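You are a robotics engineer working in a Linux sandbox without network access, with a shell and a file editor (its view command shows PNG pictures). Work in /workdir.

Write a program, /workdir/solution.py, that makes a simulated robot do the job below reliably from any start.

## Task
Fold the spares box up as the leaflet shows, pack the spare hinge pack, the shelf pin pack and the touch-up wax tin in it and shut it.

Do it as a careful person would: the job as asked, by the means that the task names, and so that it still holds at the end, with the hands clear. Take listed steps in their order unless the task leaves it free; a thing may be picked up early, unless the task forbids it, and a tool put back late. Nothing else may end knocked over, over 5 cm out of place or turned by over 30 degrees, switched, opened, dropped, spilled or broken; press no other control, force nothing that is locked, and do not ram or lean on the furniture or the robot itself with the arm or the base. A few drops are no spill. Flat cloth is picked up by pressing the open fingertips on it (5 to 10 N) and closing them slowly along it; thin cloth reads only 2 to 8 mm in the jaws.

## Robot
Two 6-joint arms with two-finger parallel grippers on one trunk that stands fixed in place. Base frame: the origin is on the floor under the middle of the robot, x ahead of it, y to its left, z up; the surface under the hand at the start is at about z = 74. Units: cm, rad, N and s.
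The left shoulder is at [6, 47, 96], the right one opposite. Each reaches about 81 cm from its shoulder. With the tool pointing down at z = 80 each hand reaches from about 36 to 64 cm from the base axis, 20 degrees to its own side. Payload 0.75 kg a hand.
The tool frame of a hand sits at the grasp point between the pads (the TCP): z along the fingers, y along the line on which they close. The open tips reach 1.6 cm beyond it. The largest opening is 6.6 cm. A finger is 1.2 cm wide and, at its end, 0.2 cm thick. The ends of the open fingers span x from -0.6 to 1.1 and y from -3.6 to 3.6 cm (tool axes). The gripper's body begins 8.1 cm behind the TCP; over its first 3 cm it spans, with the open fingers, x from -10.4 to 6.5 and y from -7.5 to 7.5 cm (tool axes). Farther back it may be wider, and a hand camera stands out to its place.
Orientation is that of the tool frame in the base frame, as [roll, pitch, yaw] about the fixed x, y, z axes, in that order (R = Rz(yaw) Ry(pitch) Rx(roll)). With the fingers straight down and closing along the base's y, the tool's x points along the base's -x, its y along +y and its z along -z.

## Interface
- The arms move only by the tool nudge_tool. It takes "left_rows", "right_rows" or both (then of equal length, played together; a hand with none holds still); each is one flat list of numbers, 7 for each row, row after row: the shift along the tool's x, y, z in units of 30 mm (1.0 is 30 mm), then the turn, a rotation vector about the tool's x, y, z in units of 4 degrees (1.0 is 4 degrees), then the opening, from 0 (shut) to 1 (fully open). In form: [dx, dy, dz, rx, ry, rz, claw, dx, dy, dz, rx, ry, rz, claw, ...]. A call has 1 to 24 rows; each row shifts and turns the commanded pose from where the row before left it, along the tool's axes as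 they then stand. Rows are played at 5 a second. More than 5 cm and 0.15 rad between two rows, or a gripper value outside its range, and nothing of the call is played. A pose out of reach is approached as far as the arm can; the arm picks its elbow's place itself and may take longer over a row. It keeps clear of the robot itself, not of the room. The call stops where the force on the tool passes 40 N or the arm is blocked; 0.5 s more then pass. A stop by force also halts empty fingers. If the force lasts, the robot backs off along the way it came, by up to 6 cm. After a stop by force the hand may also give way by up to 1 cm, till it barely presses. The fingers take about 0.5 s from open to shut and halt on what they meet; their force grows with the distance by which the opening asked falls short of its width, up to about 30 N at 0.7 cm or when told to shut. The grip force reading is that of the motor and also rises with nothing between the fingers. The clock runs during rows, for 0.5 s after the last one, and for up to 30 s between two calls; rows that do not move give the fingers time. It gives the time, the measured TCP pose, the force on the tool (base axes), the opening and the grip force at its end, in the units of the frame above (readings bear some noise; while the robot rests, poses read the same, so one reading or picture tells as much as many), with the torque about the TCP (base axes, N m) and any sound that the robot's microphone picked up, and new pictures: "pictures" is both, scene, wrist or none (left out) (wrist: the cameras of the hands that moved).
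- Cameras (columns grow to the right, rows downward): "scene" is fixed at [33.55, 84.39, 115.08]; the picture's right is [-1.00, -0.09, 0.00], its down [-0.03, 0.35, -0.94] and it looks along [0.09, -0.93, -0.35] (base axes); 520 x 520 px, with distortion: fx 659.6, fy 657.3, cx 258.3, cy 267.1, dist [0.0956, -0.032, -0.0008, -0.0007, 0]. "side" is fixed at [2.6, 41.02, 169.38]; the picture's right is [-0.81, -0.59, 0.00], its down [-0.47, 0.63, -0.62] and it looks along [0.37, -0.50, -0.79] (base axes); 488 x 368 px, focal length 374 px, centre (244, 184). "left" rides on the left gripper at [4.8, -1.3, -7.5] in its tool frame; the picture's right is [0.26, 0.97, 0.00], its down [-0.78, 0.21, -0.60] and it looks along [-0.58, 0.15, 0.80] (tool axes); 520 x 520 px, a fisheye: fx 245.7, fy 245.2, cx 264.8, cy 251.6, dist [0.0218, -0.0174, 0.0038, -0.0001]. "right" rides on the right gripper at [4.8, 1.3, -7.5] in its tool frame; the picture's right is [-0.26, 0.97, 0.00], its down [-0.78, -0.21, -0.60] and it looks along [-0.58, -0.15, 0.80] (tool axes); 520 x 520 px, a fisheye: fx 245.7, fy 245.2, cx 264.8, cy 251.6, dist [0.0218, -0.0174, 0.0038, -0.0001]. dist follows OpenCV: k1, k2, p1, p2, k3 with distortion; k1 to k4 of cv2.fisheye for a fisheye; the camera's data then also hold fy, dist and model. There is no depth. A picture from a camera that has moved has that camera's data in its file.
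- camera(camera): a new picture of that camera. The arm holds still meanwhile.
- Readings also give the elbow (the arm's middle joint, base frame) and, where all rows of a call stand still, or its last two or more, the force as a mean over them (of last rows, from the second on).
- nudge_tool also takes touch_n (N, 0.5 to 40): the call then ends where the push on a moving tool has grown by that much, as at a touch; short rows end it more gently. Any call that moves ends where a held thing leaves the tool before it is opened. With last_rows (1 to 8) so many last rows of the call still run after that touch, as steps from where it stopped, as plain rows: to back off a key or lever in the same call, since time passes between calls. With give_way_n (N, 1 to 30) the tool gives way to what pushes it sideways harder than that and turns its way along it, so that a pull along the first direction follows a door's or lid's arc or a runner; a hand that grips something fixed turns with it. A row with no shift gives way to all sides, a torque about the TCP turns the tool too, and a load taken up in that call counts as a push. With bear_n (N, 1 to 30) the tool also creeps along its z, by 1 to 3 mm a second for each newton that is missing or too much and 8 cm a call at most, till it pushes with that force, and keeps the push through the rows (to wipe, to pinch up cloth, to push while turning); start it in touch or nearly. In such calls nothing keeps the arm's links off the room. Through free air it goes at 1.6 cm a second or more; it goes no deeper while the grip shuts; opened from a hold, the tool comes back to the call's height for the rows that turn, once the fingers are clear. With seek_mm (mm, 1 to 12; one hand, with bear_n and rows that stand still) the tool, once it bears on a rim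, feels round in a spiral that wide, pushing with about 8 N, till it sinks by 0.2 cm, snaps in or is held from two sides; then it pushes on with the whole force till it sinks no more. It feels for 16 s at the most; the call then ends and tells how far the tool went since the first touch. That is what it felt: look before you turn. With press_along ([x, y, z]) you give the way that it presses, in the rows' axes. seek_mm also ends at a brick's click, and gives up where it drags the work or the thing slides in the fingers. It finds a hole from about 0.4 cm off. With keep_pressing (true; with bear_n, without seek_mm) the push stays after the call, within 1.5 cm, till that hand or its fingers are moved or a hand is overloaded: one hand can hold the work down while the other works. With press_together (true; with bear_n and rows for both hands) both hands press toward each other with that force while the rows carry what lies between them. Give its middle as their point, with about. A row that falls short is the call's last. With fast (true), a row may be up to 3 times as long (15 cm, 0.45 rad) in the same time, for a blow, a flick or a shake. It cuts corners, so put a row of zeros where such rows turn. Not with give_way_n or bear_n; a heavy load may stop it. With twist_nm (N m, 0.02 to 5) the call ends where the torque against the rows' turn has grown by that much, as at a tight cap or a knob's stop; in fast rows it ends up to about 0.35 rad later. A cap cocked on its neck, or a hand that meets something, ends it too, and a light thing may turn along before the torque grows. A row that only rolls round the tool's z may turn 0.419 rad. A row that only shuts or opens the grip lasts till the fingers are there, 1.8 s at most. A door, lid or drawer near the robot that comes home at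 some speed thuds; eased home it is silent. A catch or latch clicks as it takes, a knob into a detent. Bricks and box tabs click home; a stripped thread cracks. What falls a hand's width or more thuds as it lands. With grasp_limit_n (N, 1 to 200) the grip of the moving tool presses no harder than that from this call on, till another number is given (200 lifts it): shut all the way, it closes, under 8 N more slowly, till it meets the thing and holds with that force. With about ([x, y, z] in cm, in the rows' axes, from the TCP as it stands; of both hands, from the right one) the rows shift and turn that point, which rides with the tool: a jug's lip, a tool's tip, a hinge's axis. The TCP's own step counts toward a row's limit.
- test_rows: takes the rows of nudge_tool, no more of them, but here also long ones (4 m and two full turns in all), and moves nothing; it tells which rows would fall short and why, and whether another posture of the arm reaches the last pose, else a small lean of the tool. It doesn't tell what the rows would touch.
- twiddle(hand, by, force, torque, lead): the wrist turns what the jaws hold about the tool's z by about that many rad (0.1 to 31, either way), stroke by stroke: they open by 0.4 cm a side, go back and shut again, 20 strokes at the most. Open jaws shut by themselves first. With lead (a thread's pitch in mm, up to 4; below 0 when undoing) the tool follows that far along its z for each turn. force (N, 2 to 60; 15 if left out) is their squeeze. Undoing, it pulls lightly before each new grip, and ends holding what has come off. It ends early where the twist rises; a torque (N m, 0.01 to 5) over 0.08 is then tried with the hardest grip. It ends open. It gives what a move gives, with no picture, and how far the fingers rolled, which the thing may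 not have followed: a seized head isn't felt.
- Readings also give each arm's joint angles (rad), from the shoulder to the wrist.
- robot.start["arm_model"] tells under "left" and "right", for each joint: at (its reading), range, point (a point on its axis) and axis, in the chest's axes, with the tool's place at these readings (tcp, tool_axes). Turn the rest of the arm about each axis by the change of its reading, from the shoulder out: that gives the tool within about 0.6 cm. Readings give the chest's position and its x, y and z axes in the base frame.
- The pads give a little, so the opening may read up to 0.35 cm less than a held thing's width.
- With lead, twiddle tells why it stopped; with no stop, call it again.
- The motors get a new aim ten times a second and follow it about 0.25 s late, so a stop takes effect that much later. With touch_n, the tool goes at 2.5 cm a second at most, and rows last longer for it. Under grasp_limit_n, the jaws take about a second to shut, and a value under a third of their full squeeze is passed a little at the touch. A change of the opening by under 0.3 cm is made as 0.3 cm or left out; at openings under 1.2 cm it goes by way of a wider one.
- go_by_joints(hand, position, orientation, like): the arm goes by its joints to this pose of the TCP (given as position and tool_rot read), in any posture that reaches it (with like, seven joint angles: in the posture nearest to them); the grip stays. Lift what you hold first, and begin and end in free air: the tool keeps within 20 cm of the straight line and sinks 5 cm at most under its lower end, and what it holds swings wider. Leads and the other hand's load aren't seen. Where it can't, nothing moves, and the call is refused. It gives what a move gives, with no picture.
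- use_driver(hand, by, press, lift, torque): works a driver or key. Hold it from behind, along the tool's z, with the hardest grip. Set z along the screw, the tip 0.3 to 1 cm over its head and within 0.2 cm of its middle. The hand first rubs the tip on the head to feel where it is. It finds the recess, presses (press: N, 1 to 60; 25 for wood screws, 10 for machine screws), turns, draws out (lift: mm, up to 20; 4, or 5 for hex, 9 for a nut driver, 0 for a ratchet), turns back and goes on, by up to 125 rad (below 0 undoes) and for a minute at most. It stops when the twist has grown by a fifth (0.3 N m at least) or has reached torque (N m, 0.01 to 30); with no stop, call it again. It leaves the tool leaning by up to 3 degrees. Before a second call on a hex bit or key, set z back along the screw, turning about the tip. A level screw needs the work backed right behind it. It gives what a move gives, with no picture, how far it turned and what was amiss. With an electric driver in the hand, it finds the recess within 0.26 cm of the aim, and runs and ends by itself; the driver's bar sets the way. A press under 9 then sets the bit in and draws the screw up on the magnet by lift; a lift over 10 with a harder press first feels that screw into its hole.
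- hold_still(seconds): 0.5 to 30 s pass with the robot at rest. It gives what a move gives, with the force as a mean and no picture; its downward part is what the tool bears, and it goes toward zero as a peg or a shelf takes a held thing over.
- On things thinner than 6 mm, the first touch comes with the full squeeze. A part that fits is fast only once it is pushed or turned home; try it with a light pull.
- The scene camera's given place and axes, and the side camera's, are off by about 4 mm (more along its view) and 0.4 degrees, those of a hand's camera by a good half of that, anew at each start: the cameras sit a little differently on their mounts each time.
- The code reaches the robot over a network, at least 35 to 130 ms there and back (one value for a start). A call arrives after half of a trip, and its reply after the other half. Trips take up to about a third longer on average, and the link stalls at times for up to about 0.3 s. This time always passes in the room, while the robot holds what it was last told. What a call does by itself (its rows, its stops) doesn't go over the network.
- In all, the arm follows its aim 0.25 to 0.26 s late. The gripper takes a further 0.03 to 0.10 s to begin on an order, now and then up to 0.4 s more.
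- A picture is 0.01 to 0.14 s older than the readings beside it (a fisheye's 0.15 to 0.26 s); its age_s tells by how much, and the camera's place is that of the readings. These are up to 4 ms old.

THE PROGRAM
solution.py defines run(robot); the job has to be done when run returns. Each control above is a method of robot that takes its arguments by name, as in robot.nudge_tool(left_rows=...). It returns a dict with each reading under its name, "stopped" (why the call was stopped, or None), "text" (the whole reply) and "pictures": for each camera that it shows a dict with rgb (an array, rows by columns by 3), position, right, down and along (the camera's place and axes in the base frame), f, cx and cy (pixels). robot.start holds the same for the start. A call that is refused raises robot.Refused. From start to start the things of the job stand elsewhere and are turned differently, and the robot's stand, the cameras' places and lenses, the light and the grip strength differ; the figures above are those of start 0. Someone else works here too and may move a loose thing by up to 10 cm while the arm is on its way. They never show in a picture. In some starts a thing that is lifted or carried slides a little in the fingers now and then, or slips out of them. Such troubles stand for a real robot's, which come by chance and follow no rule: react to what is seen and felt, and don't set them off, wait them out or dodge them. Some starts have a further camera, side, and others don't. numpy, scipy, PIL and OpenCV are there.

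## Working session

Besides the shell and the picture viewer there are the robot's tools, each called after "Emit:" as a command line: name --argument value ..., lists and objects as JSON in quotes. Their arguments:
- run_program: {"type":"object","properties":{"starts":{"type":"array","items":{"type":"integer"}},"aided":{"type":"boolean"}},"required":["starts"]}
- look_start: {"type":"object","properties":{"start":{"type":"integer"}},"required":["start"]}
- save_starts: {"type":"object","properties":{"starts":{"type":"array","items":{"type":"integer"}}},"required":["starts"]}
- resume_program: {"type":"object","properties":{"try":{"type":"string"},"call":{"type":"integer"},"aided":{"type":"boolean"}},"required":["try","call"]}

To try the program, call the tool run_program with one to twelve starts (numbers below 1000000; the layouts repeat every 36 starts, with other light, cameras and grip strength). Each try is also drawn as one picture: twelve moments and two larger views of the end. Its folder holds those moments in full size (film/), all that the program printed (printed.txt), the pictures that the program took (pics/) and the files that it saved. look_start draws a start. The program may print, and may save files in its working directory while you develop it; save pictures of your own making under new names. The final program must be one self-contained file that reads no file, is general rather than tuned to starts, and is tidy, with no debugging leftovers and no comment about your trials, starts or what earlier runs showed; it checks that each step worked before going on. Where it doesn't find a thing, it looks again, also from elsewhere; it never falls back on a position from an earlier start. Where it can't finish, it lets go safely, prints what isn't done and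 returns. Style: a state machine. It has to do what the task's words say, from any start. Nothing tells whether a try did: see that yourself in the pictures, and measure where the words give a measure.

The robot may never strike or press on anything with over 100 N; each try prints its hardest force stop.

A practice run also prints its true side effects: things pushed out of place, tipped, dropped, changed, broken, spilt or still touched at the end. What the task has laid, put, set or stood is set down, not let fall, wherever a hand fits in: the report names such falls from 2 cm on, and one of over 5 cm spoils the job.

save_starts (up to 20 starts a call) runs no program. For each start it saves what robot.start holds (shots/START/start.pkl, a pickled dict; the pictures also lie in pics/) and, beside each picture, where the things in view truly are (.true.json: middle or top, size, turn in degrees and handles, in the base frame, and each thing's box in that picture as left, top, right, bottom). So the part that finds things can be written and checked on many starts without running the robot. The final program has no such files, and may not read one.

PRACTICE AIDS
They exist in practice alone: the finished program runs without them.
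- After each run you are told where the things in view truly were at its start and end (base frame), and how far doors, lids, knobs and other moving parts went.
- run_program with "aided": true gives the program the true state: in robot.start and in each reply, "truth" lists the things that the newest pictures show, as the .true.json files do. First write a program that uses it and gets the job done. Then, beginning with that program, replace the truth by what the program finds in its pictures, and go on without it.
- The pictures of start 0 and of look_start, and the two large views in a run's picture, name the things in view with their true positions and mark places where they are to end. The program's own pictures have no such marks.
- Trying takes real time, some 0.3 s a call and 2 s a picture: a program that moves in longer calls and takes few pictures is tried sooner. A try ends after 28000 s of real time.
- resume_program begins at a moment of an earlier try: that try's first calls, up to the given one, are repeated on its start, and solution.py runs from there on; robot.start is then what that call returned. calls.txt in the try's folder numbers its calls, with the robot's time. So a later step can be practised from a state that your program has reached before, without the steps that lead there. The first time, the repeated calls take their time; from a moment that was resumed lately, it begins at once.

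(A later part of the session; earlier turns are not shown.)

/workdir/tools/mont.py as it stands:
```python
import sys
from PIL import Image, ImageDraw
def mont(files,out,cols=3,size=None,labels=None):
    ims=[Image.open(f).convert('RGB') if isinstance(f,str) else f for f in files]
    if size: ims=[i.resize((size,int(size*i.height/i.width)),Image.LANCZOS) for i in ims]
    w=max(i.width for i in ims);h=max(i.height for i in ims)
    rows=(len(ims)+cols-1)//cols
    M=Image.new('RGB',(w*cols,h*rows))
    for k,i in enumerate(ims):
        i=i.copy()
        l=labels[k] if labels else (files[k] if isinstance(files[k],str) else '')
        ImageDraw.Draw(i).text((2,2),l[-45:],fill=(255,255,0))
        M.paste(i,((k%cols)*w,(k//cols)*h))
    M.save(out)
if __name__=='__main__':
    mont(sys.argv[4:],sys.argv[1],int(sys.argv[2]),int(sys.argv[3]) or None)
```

View /workdir/v/a.png

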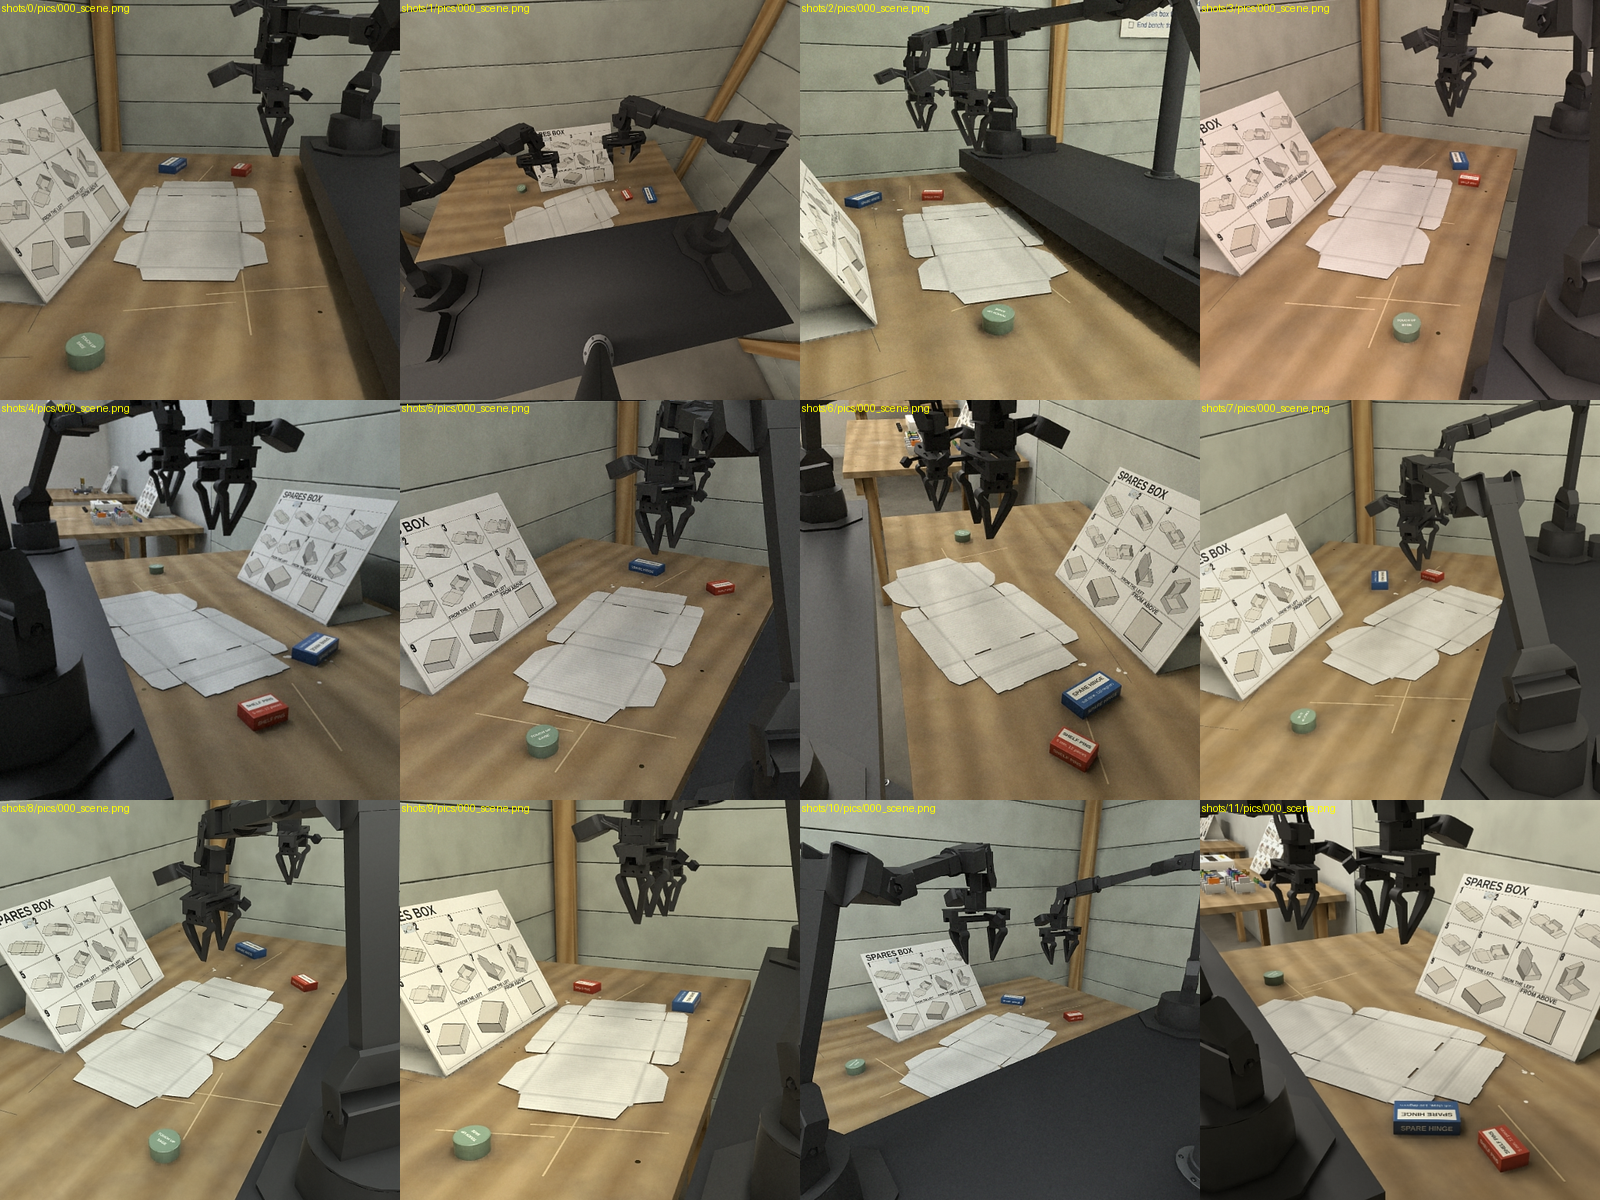

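View /workdir/v/b.png

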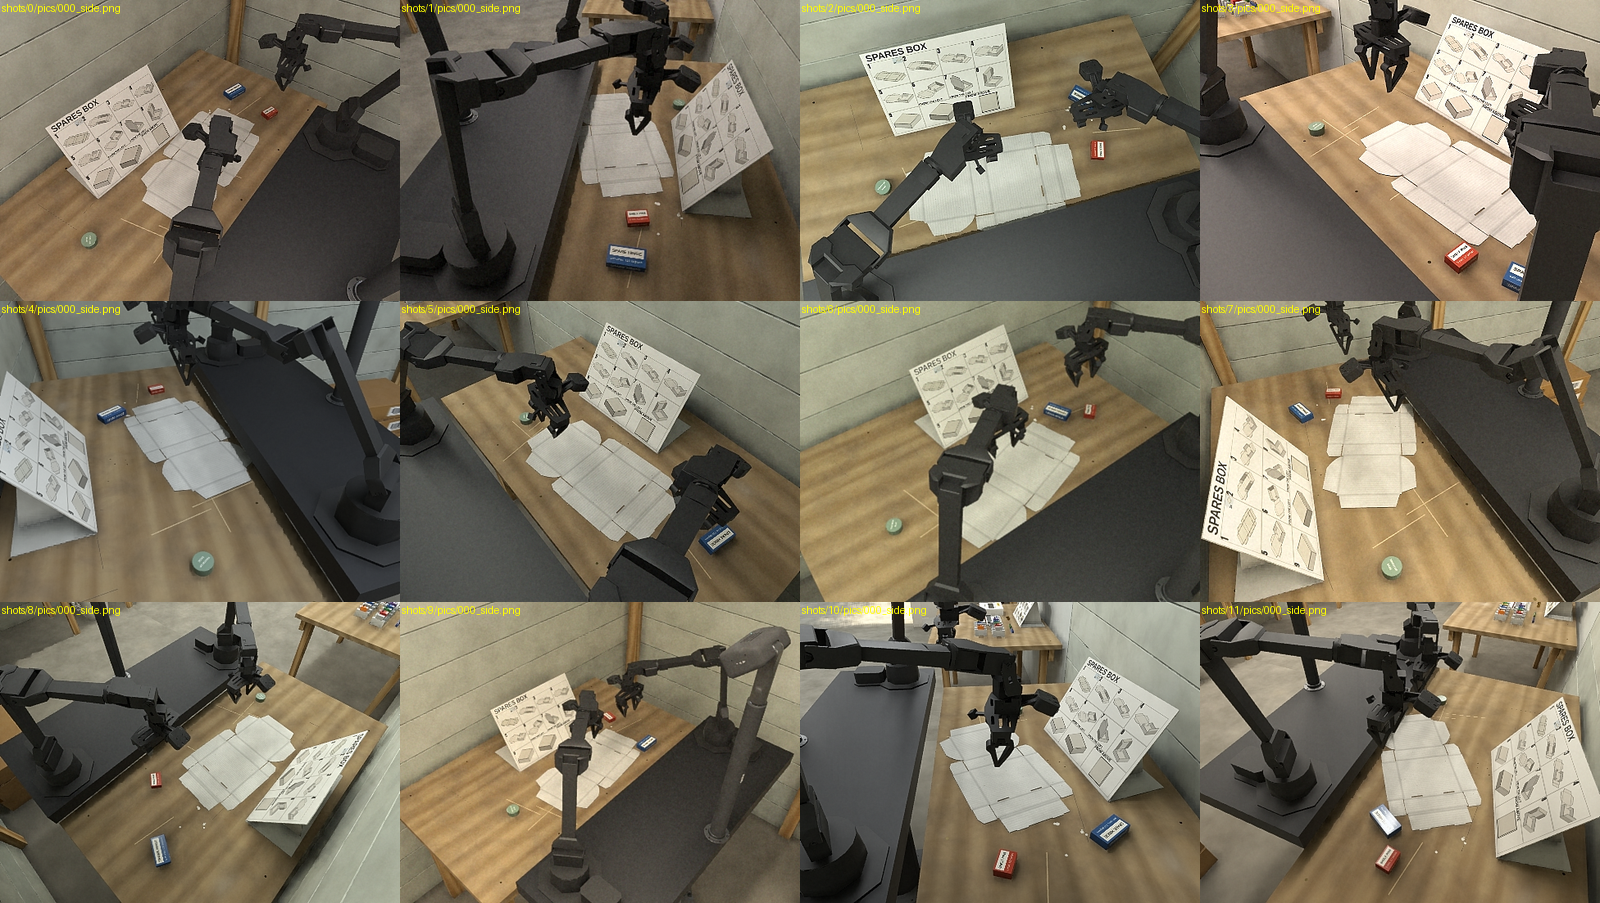

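```bash
cd /workdir; python3 tools/mont.py v/a.png 6 330 $(for i in $(seq 12 35); do echo shots/$i/pics/000_scene.png; done)
python3 -c "
import json,glob,pickle
import numpy as np
for s in [0,20,1]:
    T={}
    for f in glob.glob(f'shots/{s}/pics/*.true.json'):
        for t in json.load(open(f))['things']: T[t['name']]=t
    for n,t in T.items(): print({k:v for k,v in t.items() if k!='box'})
    print()
for s in range(36):
    d=pickle.load(open(f'shots/{s}/start.pkl','rb'))
    print(s,list(d['pictures']),d['left_position'],d['right_position'],d['left_tool_rot'],d['right_tool_rot'],d['arm_model']['left']['point'][1])
"
```

```text
{'name': 'spares box', 'centre': [44.1, -24.0, 74.1], 'size': [19.3, 17.3, 0.3], 'yaw': 4.0, 'tilt': 0, 'foot_top_z': [74.0, 74.3]}
{'name': 'spare hinge pack', 'centre': [53.8, -55.8, 75.2], 'size': [9.5, 5.0, 2.4], 'yaw': -104.0, 'tilt': 0, 'foot_top_z': [74.0, 76.4]}
{'name': 'spares box inside', 'top': [44.1, -23.9, 74.3], 'size': [16.6, 13.6], 'yaw': 4.0}
{'name': 'shelf pin pack', 'centre': [34.1, -53.1, 75.1], 'size': [6.0, 4.2, 2.2], 'yaw': -107.0, 'tilt': 0, 'foot_top_z': [74.0, 76.2]}
{'name': 'touch-up wax tin', 'centre': [52.5, 31.9, 75.2], 'size': [4.8, 4.8, 2.4], 'yaw': 135.0, 'tilt': 0, 'foot_top_z': [74.0, 76.4]}
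{'name': 'spares box left lid wing', 'centre': [31.5, -2.3, 74.1], 'handles': [[29.8, -1.2, 74.1]], 'moves': 'turns', 'axis': [-0.06, 1.0, 0.0], 'pivot': [33.5, -2.5, 74.1], 'now': 0.0, 'shut_open': [90.0, 0.0]}
{'name': 'spares box left back ear', 'centre': [31.1, -13.6, 74.1], 'handles': [[32.0, -11.2, 74.1]], 'moves': 'turns', 'axis': [1.0, 0.06, 0.0], 'pivot': [31.2, -16.5, 74.1], 'now': 0.0, 'shut_open': [90.0, 0.0]}
{'name': 'spares box lid', 'centre': [42.7, -1.9, 74.1], 'moves': 'turns', 'axis': [1.0, 0.06, 0.0], 'pivot': [43.2, -10.1, 74.1], 'now': 0.0, 'shut_open': [90.0, 0.0]}
{'name': 'spares box back wall', 'centre': [43.4, -12.7, 74.1], 'moves': 'turns', 'axis': [1.0, 0.06, 0.0], 'pivot': [43.6, -15.4, 74.1], 'now': -0.0, 'shut_open': [90.0, 0.0]}
{'name': 'spares box lid flap', 'centre': [42.1, 8.4, 74.1], 'handles': [[42.0, 9.9, 74.1]], 'moves': 'turns', 'axis': [1.0, 0.06, 0.0], 'pivot': [42.2, 6.2, 74.1], 'now': 0.0, 'shut_open': [90.0, 0.0]}
{'name': 'spares box left side', 'centre': [31.8, -24.8, 74.1], 'moves': 'turns', 'axis': [-0.06, 1.0, 0.0], 'pivot': [34.5, -24.6, 74.1], 'now': 0.0, 'shut_open': [90.0, 0.0]}
{'name': 'spares box left front ear', 'centre': [32.5, -36.0, 74.1], 'handles': [[33.7, -38.2, 74.1]], 'moves': 'turns', 'axis': [-1.0, -0.06, 0.0], 'pivot': [32.3, -33.1, 74.1], 'now': -0.0, 'shut_open': [90.0, 0.0]}
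{'name': 'spares box right lid wing', 'centre': [53.9, -0.9, 74.1], 'handles': [[55.5, 0.4, 74.1]], 'moves': 'turns', 'axis': [0.06, -1.0, 0.0], 'pivot': [51.9, -1.4, 74.1], 'now': 0.0, 'shut_open': [90.0, 0.0]}
{'name': 'spares box right back ear', 'centre': [55.7, -12.0, 74.1], 'handles': [[55.1, -9.8, 74.1]], 'moves': 'turns', 'axis': [1.0, 0.06, 0.0], 'pivot': [55.9, -14.9, 74.1], 'now': 0.0, 'shut_open': [90.0, 0.0]}
{'name': 'spares box wall top', 'centre': [45.0, -38.3, 74.1], 'moves': 'turns', 'axis': [-1.0, -0.06, 0.0], 'pivot': [45.0, -38.0, 74.1], 'now': -0.0, 'shut_open': [90.0, 0.0]}
{'name': 'spares box inner wall', 'centre': [45.2, -41.2, 74.1], 'handles': [[45.3, -43.1, 74.1]], 'moves': 'turns', 'axis': [-1.0, -0.06, 0.0], 'pivot': [45.0, -38.6, 74.1], 'now': -0.0, 'shut_open': [90.0, 0.0]}

{'name': 'spares box', 'centre': [45.5, -1.0, 74.1], 'size': [19.3, 17.3, 0.3], 'yaw': -179.0, 'tilt': 0, 'foot_top_z': [74.0, 74.3]}
{'name': 'spare hinge pack', 'centre': [74.0, -42.7, 75.2], 'size': [9.5, 5.0, 2.4], 'yaw': 28.0, 'tilt': 0, 'foot_top_z': [74.0, 76.4]}
{'name': 'spares box inside', 'top': [45.5, -1.1, 74.3], 'size': [16.6, 13.6], 'yaw': -179.0}
{'name': 'shelf pin pack', 'centre': [33.3, -40.6, 75.1], 'size': [6.0, 4.2, 2.2], 'yaw': 68.0, 'tilt': 0, 'foot_top_z': [74.0, 76.2]}
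{'name': 'touch-up wax tin', 'centre': [40.3, 36.6, 75.2], 'size': [4.8, 4.8, 2.4], 'yaw': -94.0, 'tilt': 0, 'foot_top_z': [74.0, 76.4]}
{'name': 'spares box right front ear', 'centre': [32.9, 10.0, 74.1], 'handles': [[33.3, 12.3, 74.1]], 'moves': 'turns', 'axis': [1.0, 0.03, 0.0], 'pivot': [32.9, 7.0, 74.1], 'now': -0.0, 'shut_open': [90.0, 0.0]}
{'name': 'spares box right side', 'centre': [33.2, -1.3, 74.1], 'moves': 'turns', 'axis': [-0.03, 1.0, 0.0], 'pivot': [35.9, -1.2, 74.1], 'now': 0.0, 'shut_open': [90.0, 0.0]}
{'name': 'spares box front wall', 'centre': [45.2, 10.4, 74.1], 'moves': 'turns', 'axis': [1.0, 0.03, 0.0], 'pivot': [45.3, 7.7, 74.1], 'now': -0.0, 'shut_open': [90.0, 0.0]}
{'name': 'spares box right lid wing', 'centre': [34.8, -23.7, 74.1], 'handles': [[33.2, -25.0, 74.1]], 'moves': 'turns', 'axis': [-0.03, 1.0, 0.0], 'pivot': [36.9, -23.3, 74.1], 'now': 0.0, 'shut_open': [90.0, 0.0]}
{'name': 'spares box wall top', 'centre': [45.2, 13.4, 74.1], 'moves': 'turns', 'axis': [1.0, 0.03, 0.0], 'pivot': [45.2, 13.0, 74.1], 'now': -0.0, 'shut_open': [90.0, 0.0]}
{'name': 'spares box right back ear', 'centre': [33.5, -12.5, 74.1], 'handles': [[34.0, -14.8, 74.1]], 'moves': 'turns', 'axis': [-1.0, -0.03, 0.0], 'pivot': [33.4, -9.6, 74.1], 'now': 0.0, 'shut_open': [90.0, 0.0]}
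{'name': 'spares box inner wall', 'centre': [45.1, 16.3, 74.1], 'handles': [[45.0, 18.1, 74.1]], 'moves': 'turns', 'axis': [1.0, 0.03, 0.0], 'pivot': [45.2, 13.7, 74.1], 'now': -0.0, 'shut_open': [90.0, 0.0]}
{'name': 'spares box lid', 'centre': [46.1, -23.1, 74.1], 'moves': 'turns', 'axis': [-1.0, -0.03, 0.0], 'pivot': [45.9, -14.9, 74.1], 'now': 0.0, 'shut_open': [90.0, 0.0]}
{'name': 'spares box back wall', 'centre': [45.8, -12.3, 74.1], 'moves': 'turns', 'axis': [-1.0, -0.03, 0.0], 'pivot': [45.8, -9.6, 74.1], 'now': -0.0, 'shut_open': [90.0, 0.0]}
{'name': 'spares box lid flap', 'centre': [46.4, -33.4, 74.1], 'handles': [[46.4, -34.9, 74.1]], 'moves': 'turns', 'axis': [-1.0, -0.03, 0.0], 'pivot': [46.3, -31.2, 74.1], 'now': 0.0, 'shut_open': [90.0, 0.0]}
{'name': 'spares box left front ear', 'centre': [57.5, 10.6, 74.1], 'handles': [[56.4, 12.8, 74.1]], 'moves': 'turns', 'axis': [1.0, 0.03, 0.0], 'pivot': [57.7, 7.7, 74.1], 'now': -0.0, 'shut_open': [90.0, 0.0]}

{'name': 'spares box', 'centre': [33.0, 1.0, 74.1], 'size': [19.3, 17.3, 0.3], 'yaw': 14.0, 'tilt': 0, 'foot_top_z': [74.0, 74.3]}
{'name': 'spare hinge pack', 'centre': [36.8, -39.1, 75.2], 'size': [9.5, 5.0, 2.4], 'yaw': -2.0, 'tilt': 0, 'foot_top_z': [74.0, 76.4]}
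{'name': 'spares box inside', 'top': [33.0, 1.2, 74.3], 'size': [16.6, 13.6], 'yaw': 14.0}
{'name': 'shelf pin pack', 'centre': [39.2, -27.0, 75.1], 'size': [6.0, 4.2, 2.2], 'yaw': 11.0, 'tilt': 0, 'foot_top_z': [74.0, 76.2]}
{'name': 'touch-up wax tin', 'centre': [54.0, 29.0, 75.2], 'size': [4.8, 4.8, 2.4], 'yaw': 139.0, 'tilt': 0, 'foot_top_z': [74.0, 76.4]}
{'name': 'spares box right back ear', 'centre': [42.3, 14.8, 74.1], 'handles': [[41.4, 16.9, 74.1]], 'moves': 'turns', 'axis': [0.97, 0.24, 0.0], 'pivot': [43.1, 12.0, 74.1], 'now': 0.0, 'shut_open': [90.0, 0.0]}
{'name': 'spares box right side', 'centre': [45.0, 3.9, 74.1], 'moves': 'turns', 'axis': [0.24, -0.97, 0.0], 'pivot': [42.4, 3.3, 74.1], 'now': 0.0, 'shut_open': [90.0, 0.0]}
{'name': 'spares box back wall', 'centre': [30.3, 12.0, 74.1], 'moves': 'turns', 'axis': [0.97, 0.24, 0.0], 'pivot': [31.0, 9.4, 74.1], 'now': -0.0, 'shut_open': [90.0, 0.0]}
{'name': 'spares box right lid wing', 'centre': [38.6, 25.5, 74.1], 'handles': [[39.9, 27.1, 74.1]], 'moves': 'turns', 'axis': [0.24, -0.97, 0.0], 'pivot': [36.7, 24.7, 74.1], 'now': 0.0, 'shut_open': [90.0, 0.0]}
{'name': 'spares box lid', 'centre': [27.8, 22.5, 74.1], 'moves': 'turns', 'axis': [0.97, 0.24, 0.0], 'pivot': [29.7, 14.5, 74.1], 'now': 0.0, 'shut_open': [90.0, 0.0]}
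{'name': 'box leaflet', 'centre': [60.7, -1.7, 87.3], 'size': [42.0, 19.3, 26.5], 'yaw': -88.0, 'tilt': 0, 'foot_top_z': [74.0, 100.5]}
{'name': 'spares box inner wall', 'centre': [37.1, -15.8, 74.1], 'handles': [[37.5, -17.5, 74.1]], 'moves': 'turns', 'axis': [-0.97, -0.24, 0.0], 'pivot': [36.5, -13.2, 74.1], 'now': -0.0, 'shut_open': [90.0, 0.0]}
{'name': 'spares box wall top', 'centre': [36.4, -12.9, 74.1], 'moves': 'turns', 'axis': [-0.97, -0.24, 0.0], 'pivot': [36.3, -12.6, 74.1], 'now': -0.0, 'shut_open': [90.0, 0.0]}
{'name': 'spares box right front ear', 'centre': [47.6, -7.0, 74.1], 'handles': [[47.8, -9.3, 74.1]], 'moves': 'turns', 'axis': [-0.97, -0.24, 0.0], 'pivot': [47.0, -4.2, 74.1], 'now': -0.0, 'shut_open': [90.0, 0.0]}
{'name': 'spares box front wall', 'centre': [35.7, -10.0, 74.1], 'moves': 'turns', 'axis': [-0.97, -0.24, 0.0], 'pivot': [35.1, -7.4, 74.1], 'now': -0.0, 'shut_open': [90.0, 0.0]}
{'name': 'spares box left back ear', 'centre': [18.4, 9.0, 74.1], 'handles': [[18.9, 11.5, 74.1]], 'moves': 'turns', 'axis': [0.97, 0.24, 0.0], 'pivot': [19.0, 6.1, 74.1], 'now': 0.0, 'shut_open': [90.0, 0.0]}

0 ['scene', 'right', 'left', 'side'] [28.56, -3.22, 94.3] [26.37, -39.33, 105.29] [3.124, -0.007, 3.136] [-3.138, -0.009, -3.14] [6.0, 47.0, 0.0]
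1 ['scene', 'right', 'left', 'side'] [39.99, 11.61, 96.72] [36.55, -20.09, 103.47] [3.127, -0.012, 3.136] [-3.133, -0.012, -3.14] [6.0, 47.0, 0.0]
2 ['scene', 'right', 'left', 'side'] [34.49, 7.18, 97.18] [37.7, -27.18, 96.9] [3.125, -0.009, 3.136] [-3.135, -0.012, -3.138] [6.0, 47.0, 0.0]
3 ['scene', 'right', 'left', 'side'] [33.23, 11.96, 104.99] [41.34, -23.22, 99.23] [3.129, -0.009, 3.138] [-3.133, -0.011, -3.138] [6.0, 47.0, 0.0]
4 ['scene', 'right', 'left', 'side'] [35.06, 3.31, 101.5] [33.9, -29.58, 100.97] [3.127, -0.009, 3.137] [-3.135, -0.014, -3.14] [6.0, 47.0, 0.0]
5 ['scene', 'right', 'left', 'side'] [34.59, 6.46, 98.99] [44.82, -34.61, 97.9] [3.128, -0.009, 3.136] [-3.135, -0.014, -3.14] [6.0, 47.0, 0.0]
6 ['scene', 'right', 'left', 'side'] [33.09, 12.28, 98.25] [35.95, -21.15, 105.28] [3.129, -0.009, 3.138] [-3.133, -0.009, -3.14] [6.0, 47.0, 0.0]
7 ['scene', 'right', 'left', 'side'] [34.97, 3.4, 97.1] [38.19, -32.37, 97.57] [3.128, -0.012, 3.136] [-3.135, -0.016, -3.14] [6.0, 47.0, 0.0]
8 ['scene', 'right', 'left', 'side'] [37.91, 17.38, 97.6] [35.2, -22.43, 103.06] [3.13, -0.012, 3.138] [-3.133, -0.01, -3.14] [6.0, 47.0, 0.0]
9 ['scene', 'right', 'left', 'side'] [33.96, 9.5, 102.47] [36.49, -20.25, 99.08] [3.127, -0.009, 3.136] [-3.131, -0.009, -3.14] [6.0, 47.0, 0.0]
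10 ['scene', 'right', 'left', 'side'] [28.11, 6.45, 106.93] [39.8, -31.85, 98.72] [3.128, -0.009, 3.138] [-3.136, -0.012, -3.14] [6.0, 47.0, 0.0]
11 ['scene', 'right', 'left', 'side'] [28.6, -2.4, 96.54] [31.54, -35.58, 102.5] [3.128, -0.009, 3.136] [-3.14, -0.011, -3.14] [6.0, 47.0, 0.0]
12 ['scene', 'right', 'left', 'side'] [28.59, 3.73, 104.89] [36.64, -26.23, 100.8] [3.126, -0.009, 3.137] [-3.133, -0.012, -3.14] [6.0, 47.0, 0.0]
13 ['scene', 'right', 'left', 'side'] [34.5, 7.06, 98.76] [36.41, -29.77, 99.83] [3.128, -0.009, 3.138] [-3.136, -0.012, -3.138] [6.0, 47.0, 0.0]
14 ['scene', 'right', 'left', 'side'] [28.82, -0.76, 103.86] [28.24, -38.82, 101.98] [3.127, -0.007, 3.136] [-3.14, -0.012, 3.142] [6.0, 47.0, 0.0]
15 ['scene', 'right', 'left', 'side'] [35.23, -0.73, 97.07] [38.36, -46.33, 107.62] [3.126, -0.009, 3.136] [-3.142, -0.014, 3.141] [6.0, 47.0, 0.0]
16 ['scene', 'right', 'left', 'side'] [28.72, 0.74, 94.39] [40.88, -35.47, 106.38] [3.128, -0.007, 3.135] [-3.136, -0.014, -3.14] [6.0, 47.0, 0.0]
17 ['scene', 'right', 'left', 'side'] [33.61, 10.55, 98.05] [41.02, -27.92, 96.95] [3.131, -0.009, 3.14] [-3.135, -0.012, -3.138] [6.0, 47.0, 0.0]
18 ['scene', 'right', 'left', 'side'] [34.36, 7.56, 101.25] [35.15, -22.48, 104.41] [3.128, -0.012, 3.136] [-3.131, -0.013, -3.14] [6.0, 47.0, 0.0]
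19 ['scene', 'right', 'left', 'side'] [35.18, 0.05, 97.22] [36.13, -26.43, 104.55] [3.126, -0.008, 3.136] [-3.133, -0.012, -3.14] [6.0, 47.0, 0.0]
20 ['scene', 'right', 'left', 'side'] [34.57, 6.89, 98.91] [36.67, -19.87, 101.05] [3.128, -0.011, 3.138] [-3.131, -0.012, -3.138] [6.0, 47.0, 0.0]
21 ['scene', 'right', 'left', 'side'] [28.77, 1.57, 105.78] [33.25, -30.87, 97.47] [3.124, -0.007, 3.137] [-3.134, -0.011, -3.14] [6.0, 47.0, 0.0]
22 ['scene', 'right', 'left', 'side'] [34.39, 7.78, 100.1] [36.86, -19.45, 96.83] [3.127, -0.009, 3.138] [-3.131, -0.011, -3.138] [6.0, 47.0, 0.0]
23 ['scene', 'right', 'left', 'side'] [34.89, 4.72, 99.11] [39.68, -40.45, 103.1] [3.126, -0.01, 3.136] [-3.138, -0.012, -3.14] [6.0, 47.0, 0.0]
24 ['scene', 'right', 'left', 'side'] [35.14, 1.55, 100.97] [39.2, -32.01, 97.34] [3.126, -0.01, 3.136] [-3.136, -0.011, -3.138] [6.0, 47.0, 0.0]
25 ['scene', 'right', 'left', 'side'] [28.18, 6.24, 105.02] [43.66, -39.23, 104.25] [3.128, -0.007, 3.136] [-3.14, -0.014, -3.14] [6.0, 47.0, 0.0]
26 ['scene', 'right', 'left', 'side'] [27.72, 8.22, 106.47] [37.26, -23.78, 105.19] [3.128, -0.009, 3.138] [-3.131, -0.012, -3.14] [6.0, 47.0, 0.0]
27 ['scene', 'right', 'left', 'side'] [33.24, 11.88, 104.5] [31.56, -15.82, 106.62] [3.129, -0.01, 3.138] [-3.131, -0.01, -3.138] [6.0, 47.0, 0.0]
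28 ['scene', 'right', 'left', 'side'] [35.02, 3.64, 100.97] [33.98, -30.2, 106.74] [3.128, -0.012, 3.136] [-3.133, -0.012, -3.138] [6.0, 47.0, 0.0]
29 ['scene', 'right', 'left', 'side'] [28.18, 5.96, 106.83] [35.68, -32.08, 106.02] [3.128, -0.012, 3.136] [-3.133, -0.012, -3.14] [6.0, 47.0, 0.0]
30 ['scene', 'right', 'left', 'side'] [35.09, 2.15, 96.43] [42.6, -34.34, 100.52] [3.128, -0.01, 3.137] [-3.136, -0.012, 3.142] [6.0, 47.0, 0.0]
31 ['scene', 'right', 'left', 'side'] [28.71, -1.4, 94.33] [33.51, -35.57, 101.57] [3.124, -0.007, 3.136] [-3.138, -0.012, -3.14] [6.0, 47.0, 0.0]
32 ['scene', 'right', 'left', 'side'] [34.47, 7.44, 102.9] [39.08, -32.63, 96.7] [3.127, -0.008, 3.138] [-3.137, -0.012, -3.138] [6.0, 47.0, 0.0]
33 ['scene', 'right', 'left', 'side'] [28.84, -0.42, 104.38] [32.71, -44.3, 98.22] [3.126, -0.007, 3.137] [-3.138, -0.012, 3.141] [6.0, 47.0, 0.0]
34 ['scene', 'right', 'left', 'side'] [33.09, 12.36, 103.4] [31.74, -15.37, 101.68] [3.127, -0.009, 3.138] [-3.131, -0.009, -3.138] [6.0, 47.0, 0.0]
35 ['scene', 'right', 'left', 'side'] [34.93, 3.92, 98.33] [34.99, -27.43, 107.09] [3.126, -0.009, 3.137] [-3.133, -0.01, -3.14] [6.0, 47.0, 0.0]
```

View /workdir/v/a.png

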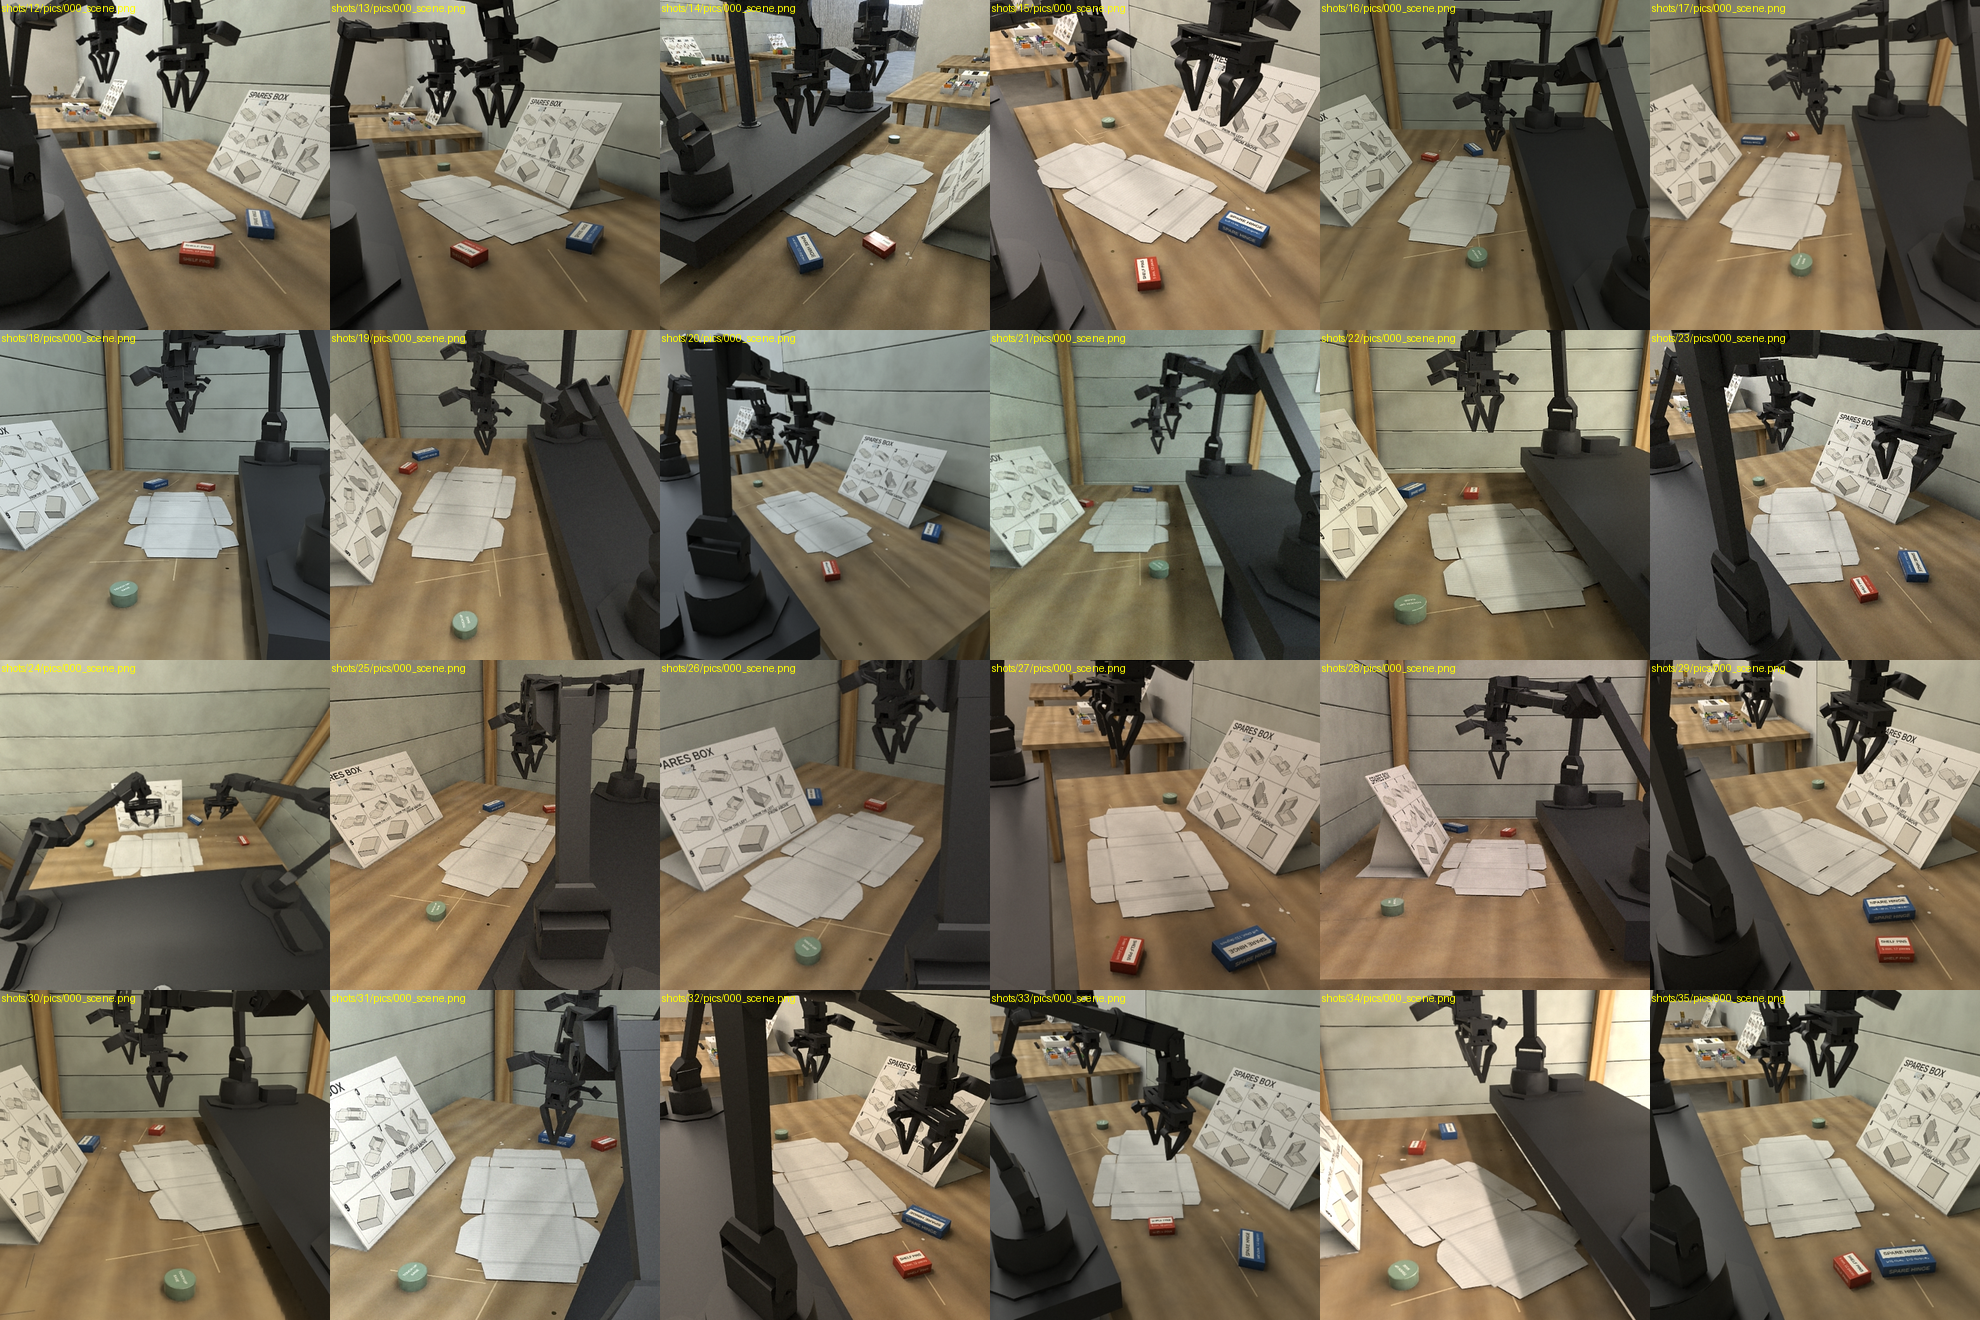

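```bash
cd /workdir; python3 -c "
from PIL import Image
a=Image.open('shots/15/pics/000_scene.png').resize((1300,1300),Image.LANCZOS);a.save('v/a.png')
a=Image.open('shots/2/pics/000_side.png').crop((60,20,280,180)).resize((1320,960),Image.LANCZOS);a.save('v/b.png')
"
```

```text
(no output)
```

View /workdir/v/a.png

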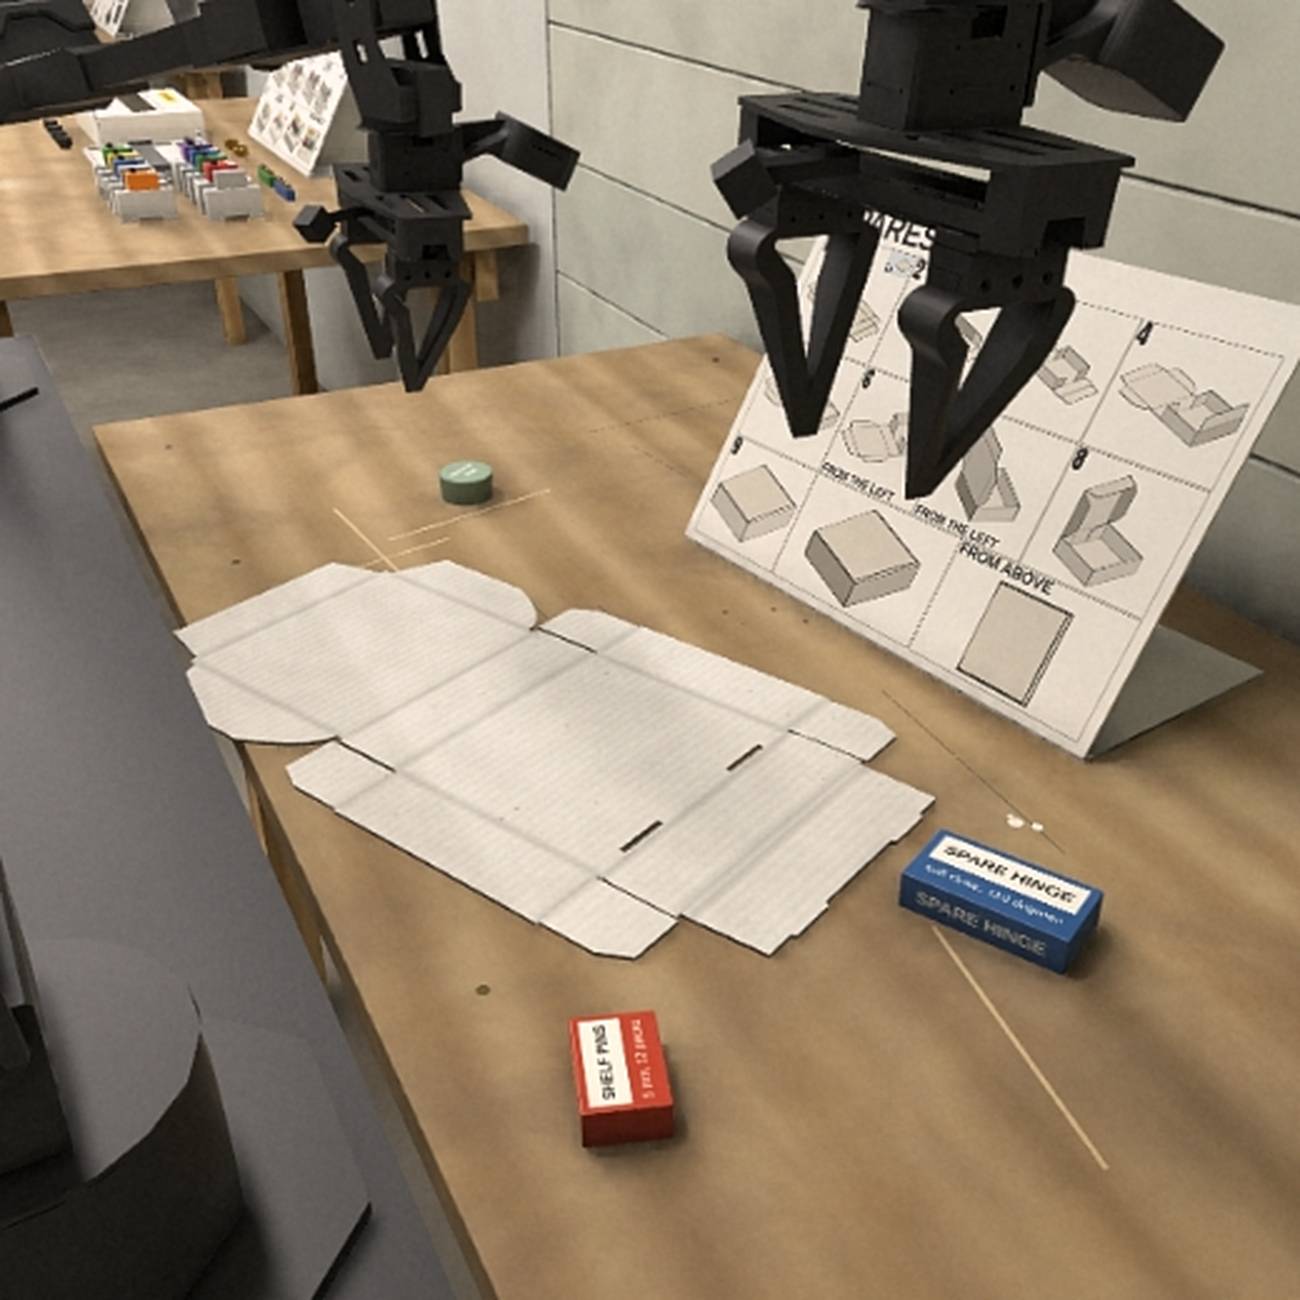

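```bash
cd /workdir; cat > solution.py <<'E'
import numpy as np, os, sys, time
from scipy.spatial.transform import Rotation as Rot
np.set_printoptions(precision=3,suppress=True,linewidth=200)
def pose(r,h): return np.array(r[h+'_position'],float), Rot.from_euler('xyz',r[h+'_tool_rot']).as_matrix()
DOWN=np.diag([-1.,1,-1])
def rows_to(p,R,p2,R2,g,step=2.5,ang=0.12):
    rv=Rot.from_matrix(R.T@R2).as_rotvec()
    n=int(max(1,np.ceil(np.linalg.norm(p2-p)/step),np.ceil(np.linalg.norm(rv)/ang)))
    out=[];Rc=R.copy()
    for i in range(n):
        out.append(list(Rc.T@(p2-p)/n/3)+list(np.degrees(rv/n)/4)+[g])
        Rc=Rc@Rot.from_rotvec(rv/n).as_matrix()
    return out
def run(robot):
    print(os.getcwd(), os.listdir('.'), sys.path, __file__ if '__file__' in globals() else None)
    print([m for m in dir(robot) if not m.startswith('_')])
    r=robot.start
    print(r.keys())
    for i in range(2):
        r=robot.nudge_tool(left_rows=[0,0,0,0,0,0,1]*2)
        print(r['text']); print(r.keys())
    cmd={h:(pose(r,h)[0],DOWN.copy()) for h in('left','right')}
    def go(h,p,R,g=1,pics='none'):
        rows=rows_to(*cmd[h],np.array(p,float),R,g)
        while rows:
            r=robot.nudge_tool(**{h+'_rows':[float(x) for row in rows[:24] for x in row]},pictures=pics if len(rows)<=24 else 'none');rows=rows[24:]
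        cmd[h]=(np.array(p,float),R)
        q,Q=pose(r,h)
        print(h,'cmd',p,'got',q,'rot err',np.degrees(Rot.from_matrix(Q@R.T).as_rotvec()),r['stopped'],r[h+'_force'],r['time_s'],r[h+'_joint angles'])
        return r
    Ry=lambda a:Rot.from_euler('y',a,degrees=True).as_matrix()
    Rz=lambda a:Rot.from_euler('z',a,degrees=True).as_matrix()
    go('right',[35,-45,105],DOWN)
    for y in (12,0,-12):
        go('left',[48,y,98],Ry(-30)@DOWN,pics='wrist')
        go('left',[50,y,88],Ry(-30)@DOWN,pics='wrist')
    go('left',[38,0,95],DOWN,pics='wrist')
    r=go('left',[38,0,95],DOWN,g=0,pics='both')
    print(r['text'])
    print(r.get('truth'))
E
```

```text
(no output)
```

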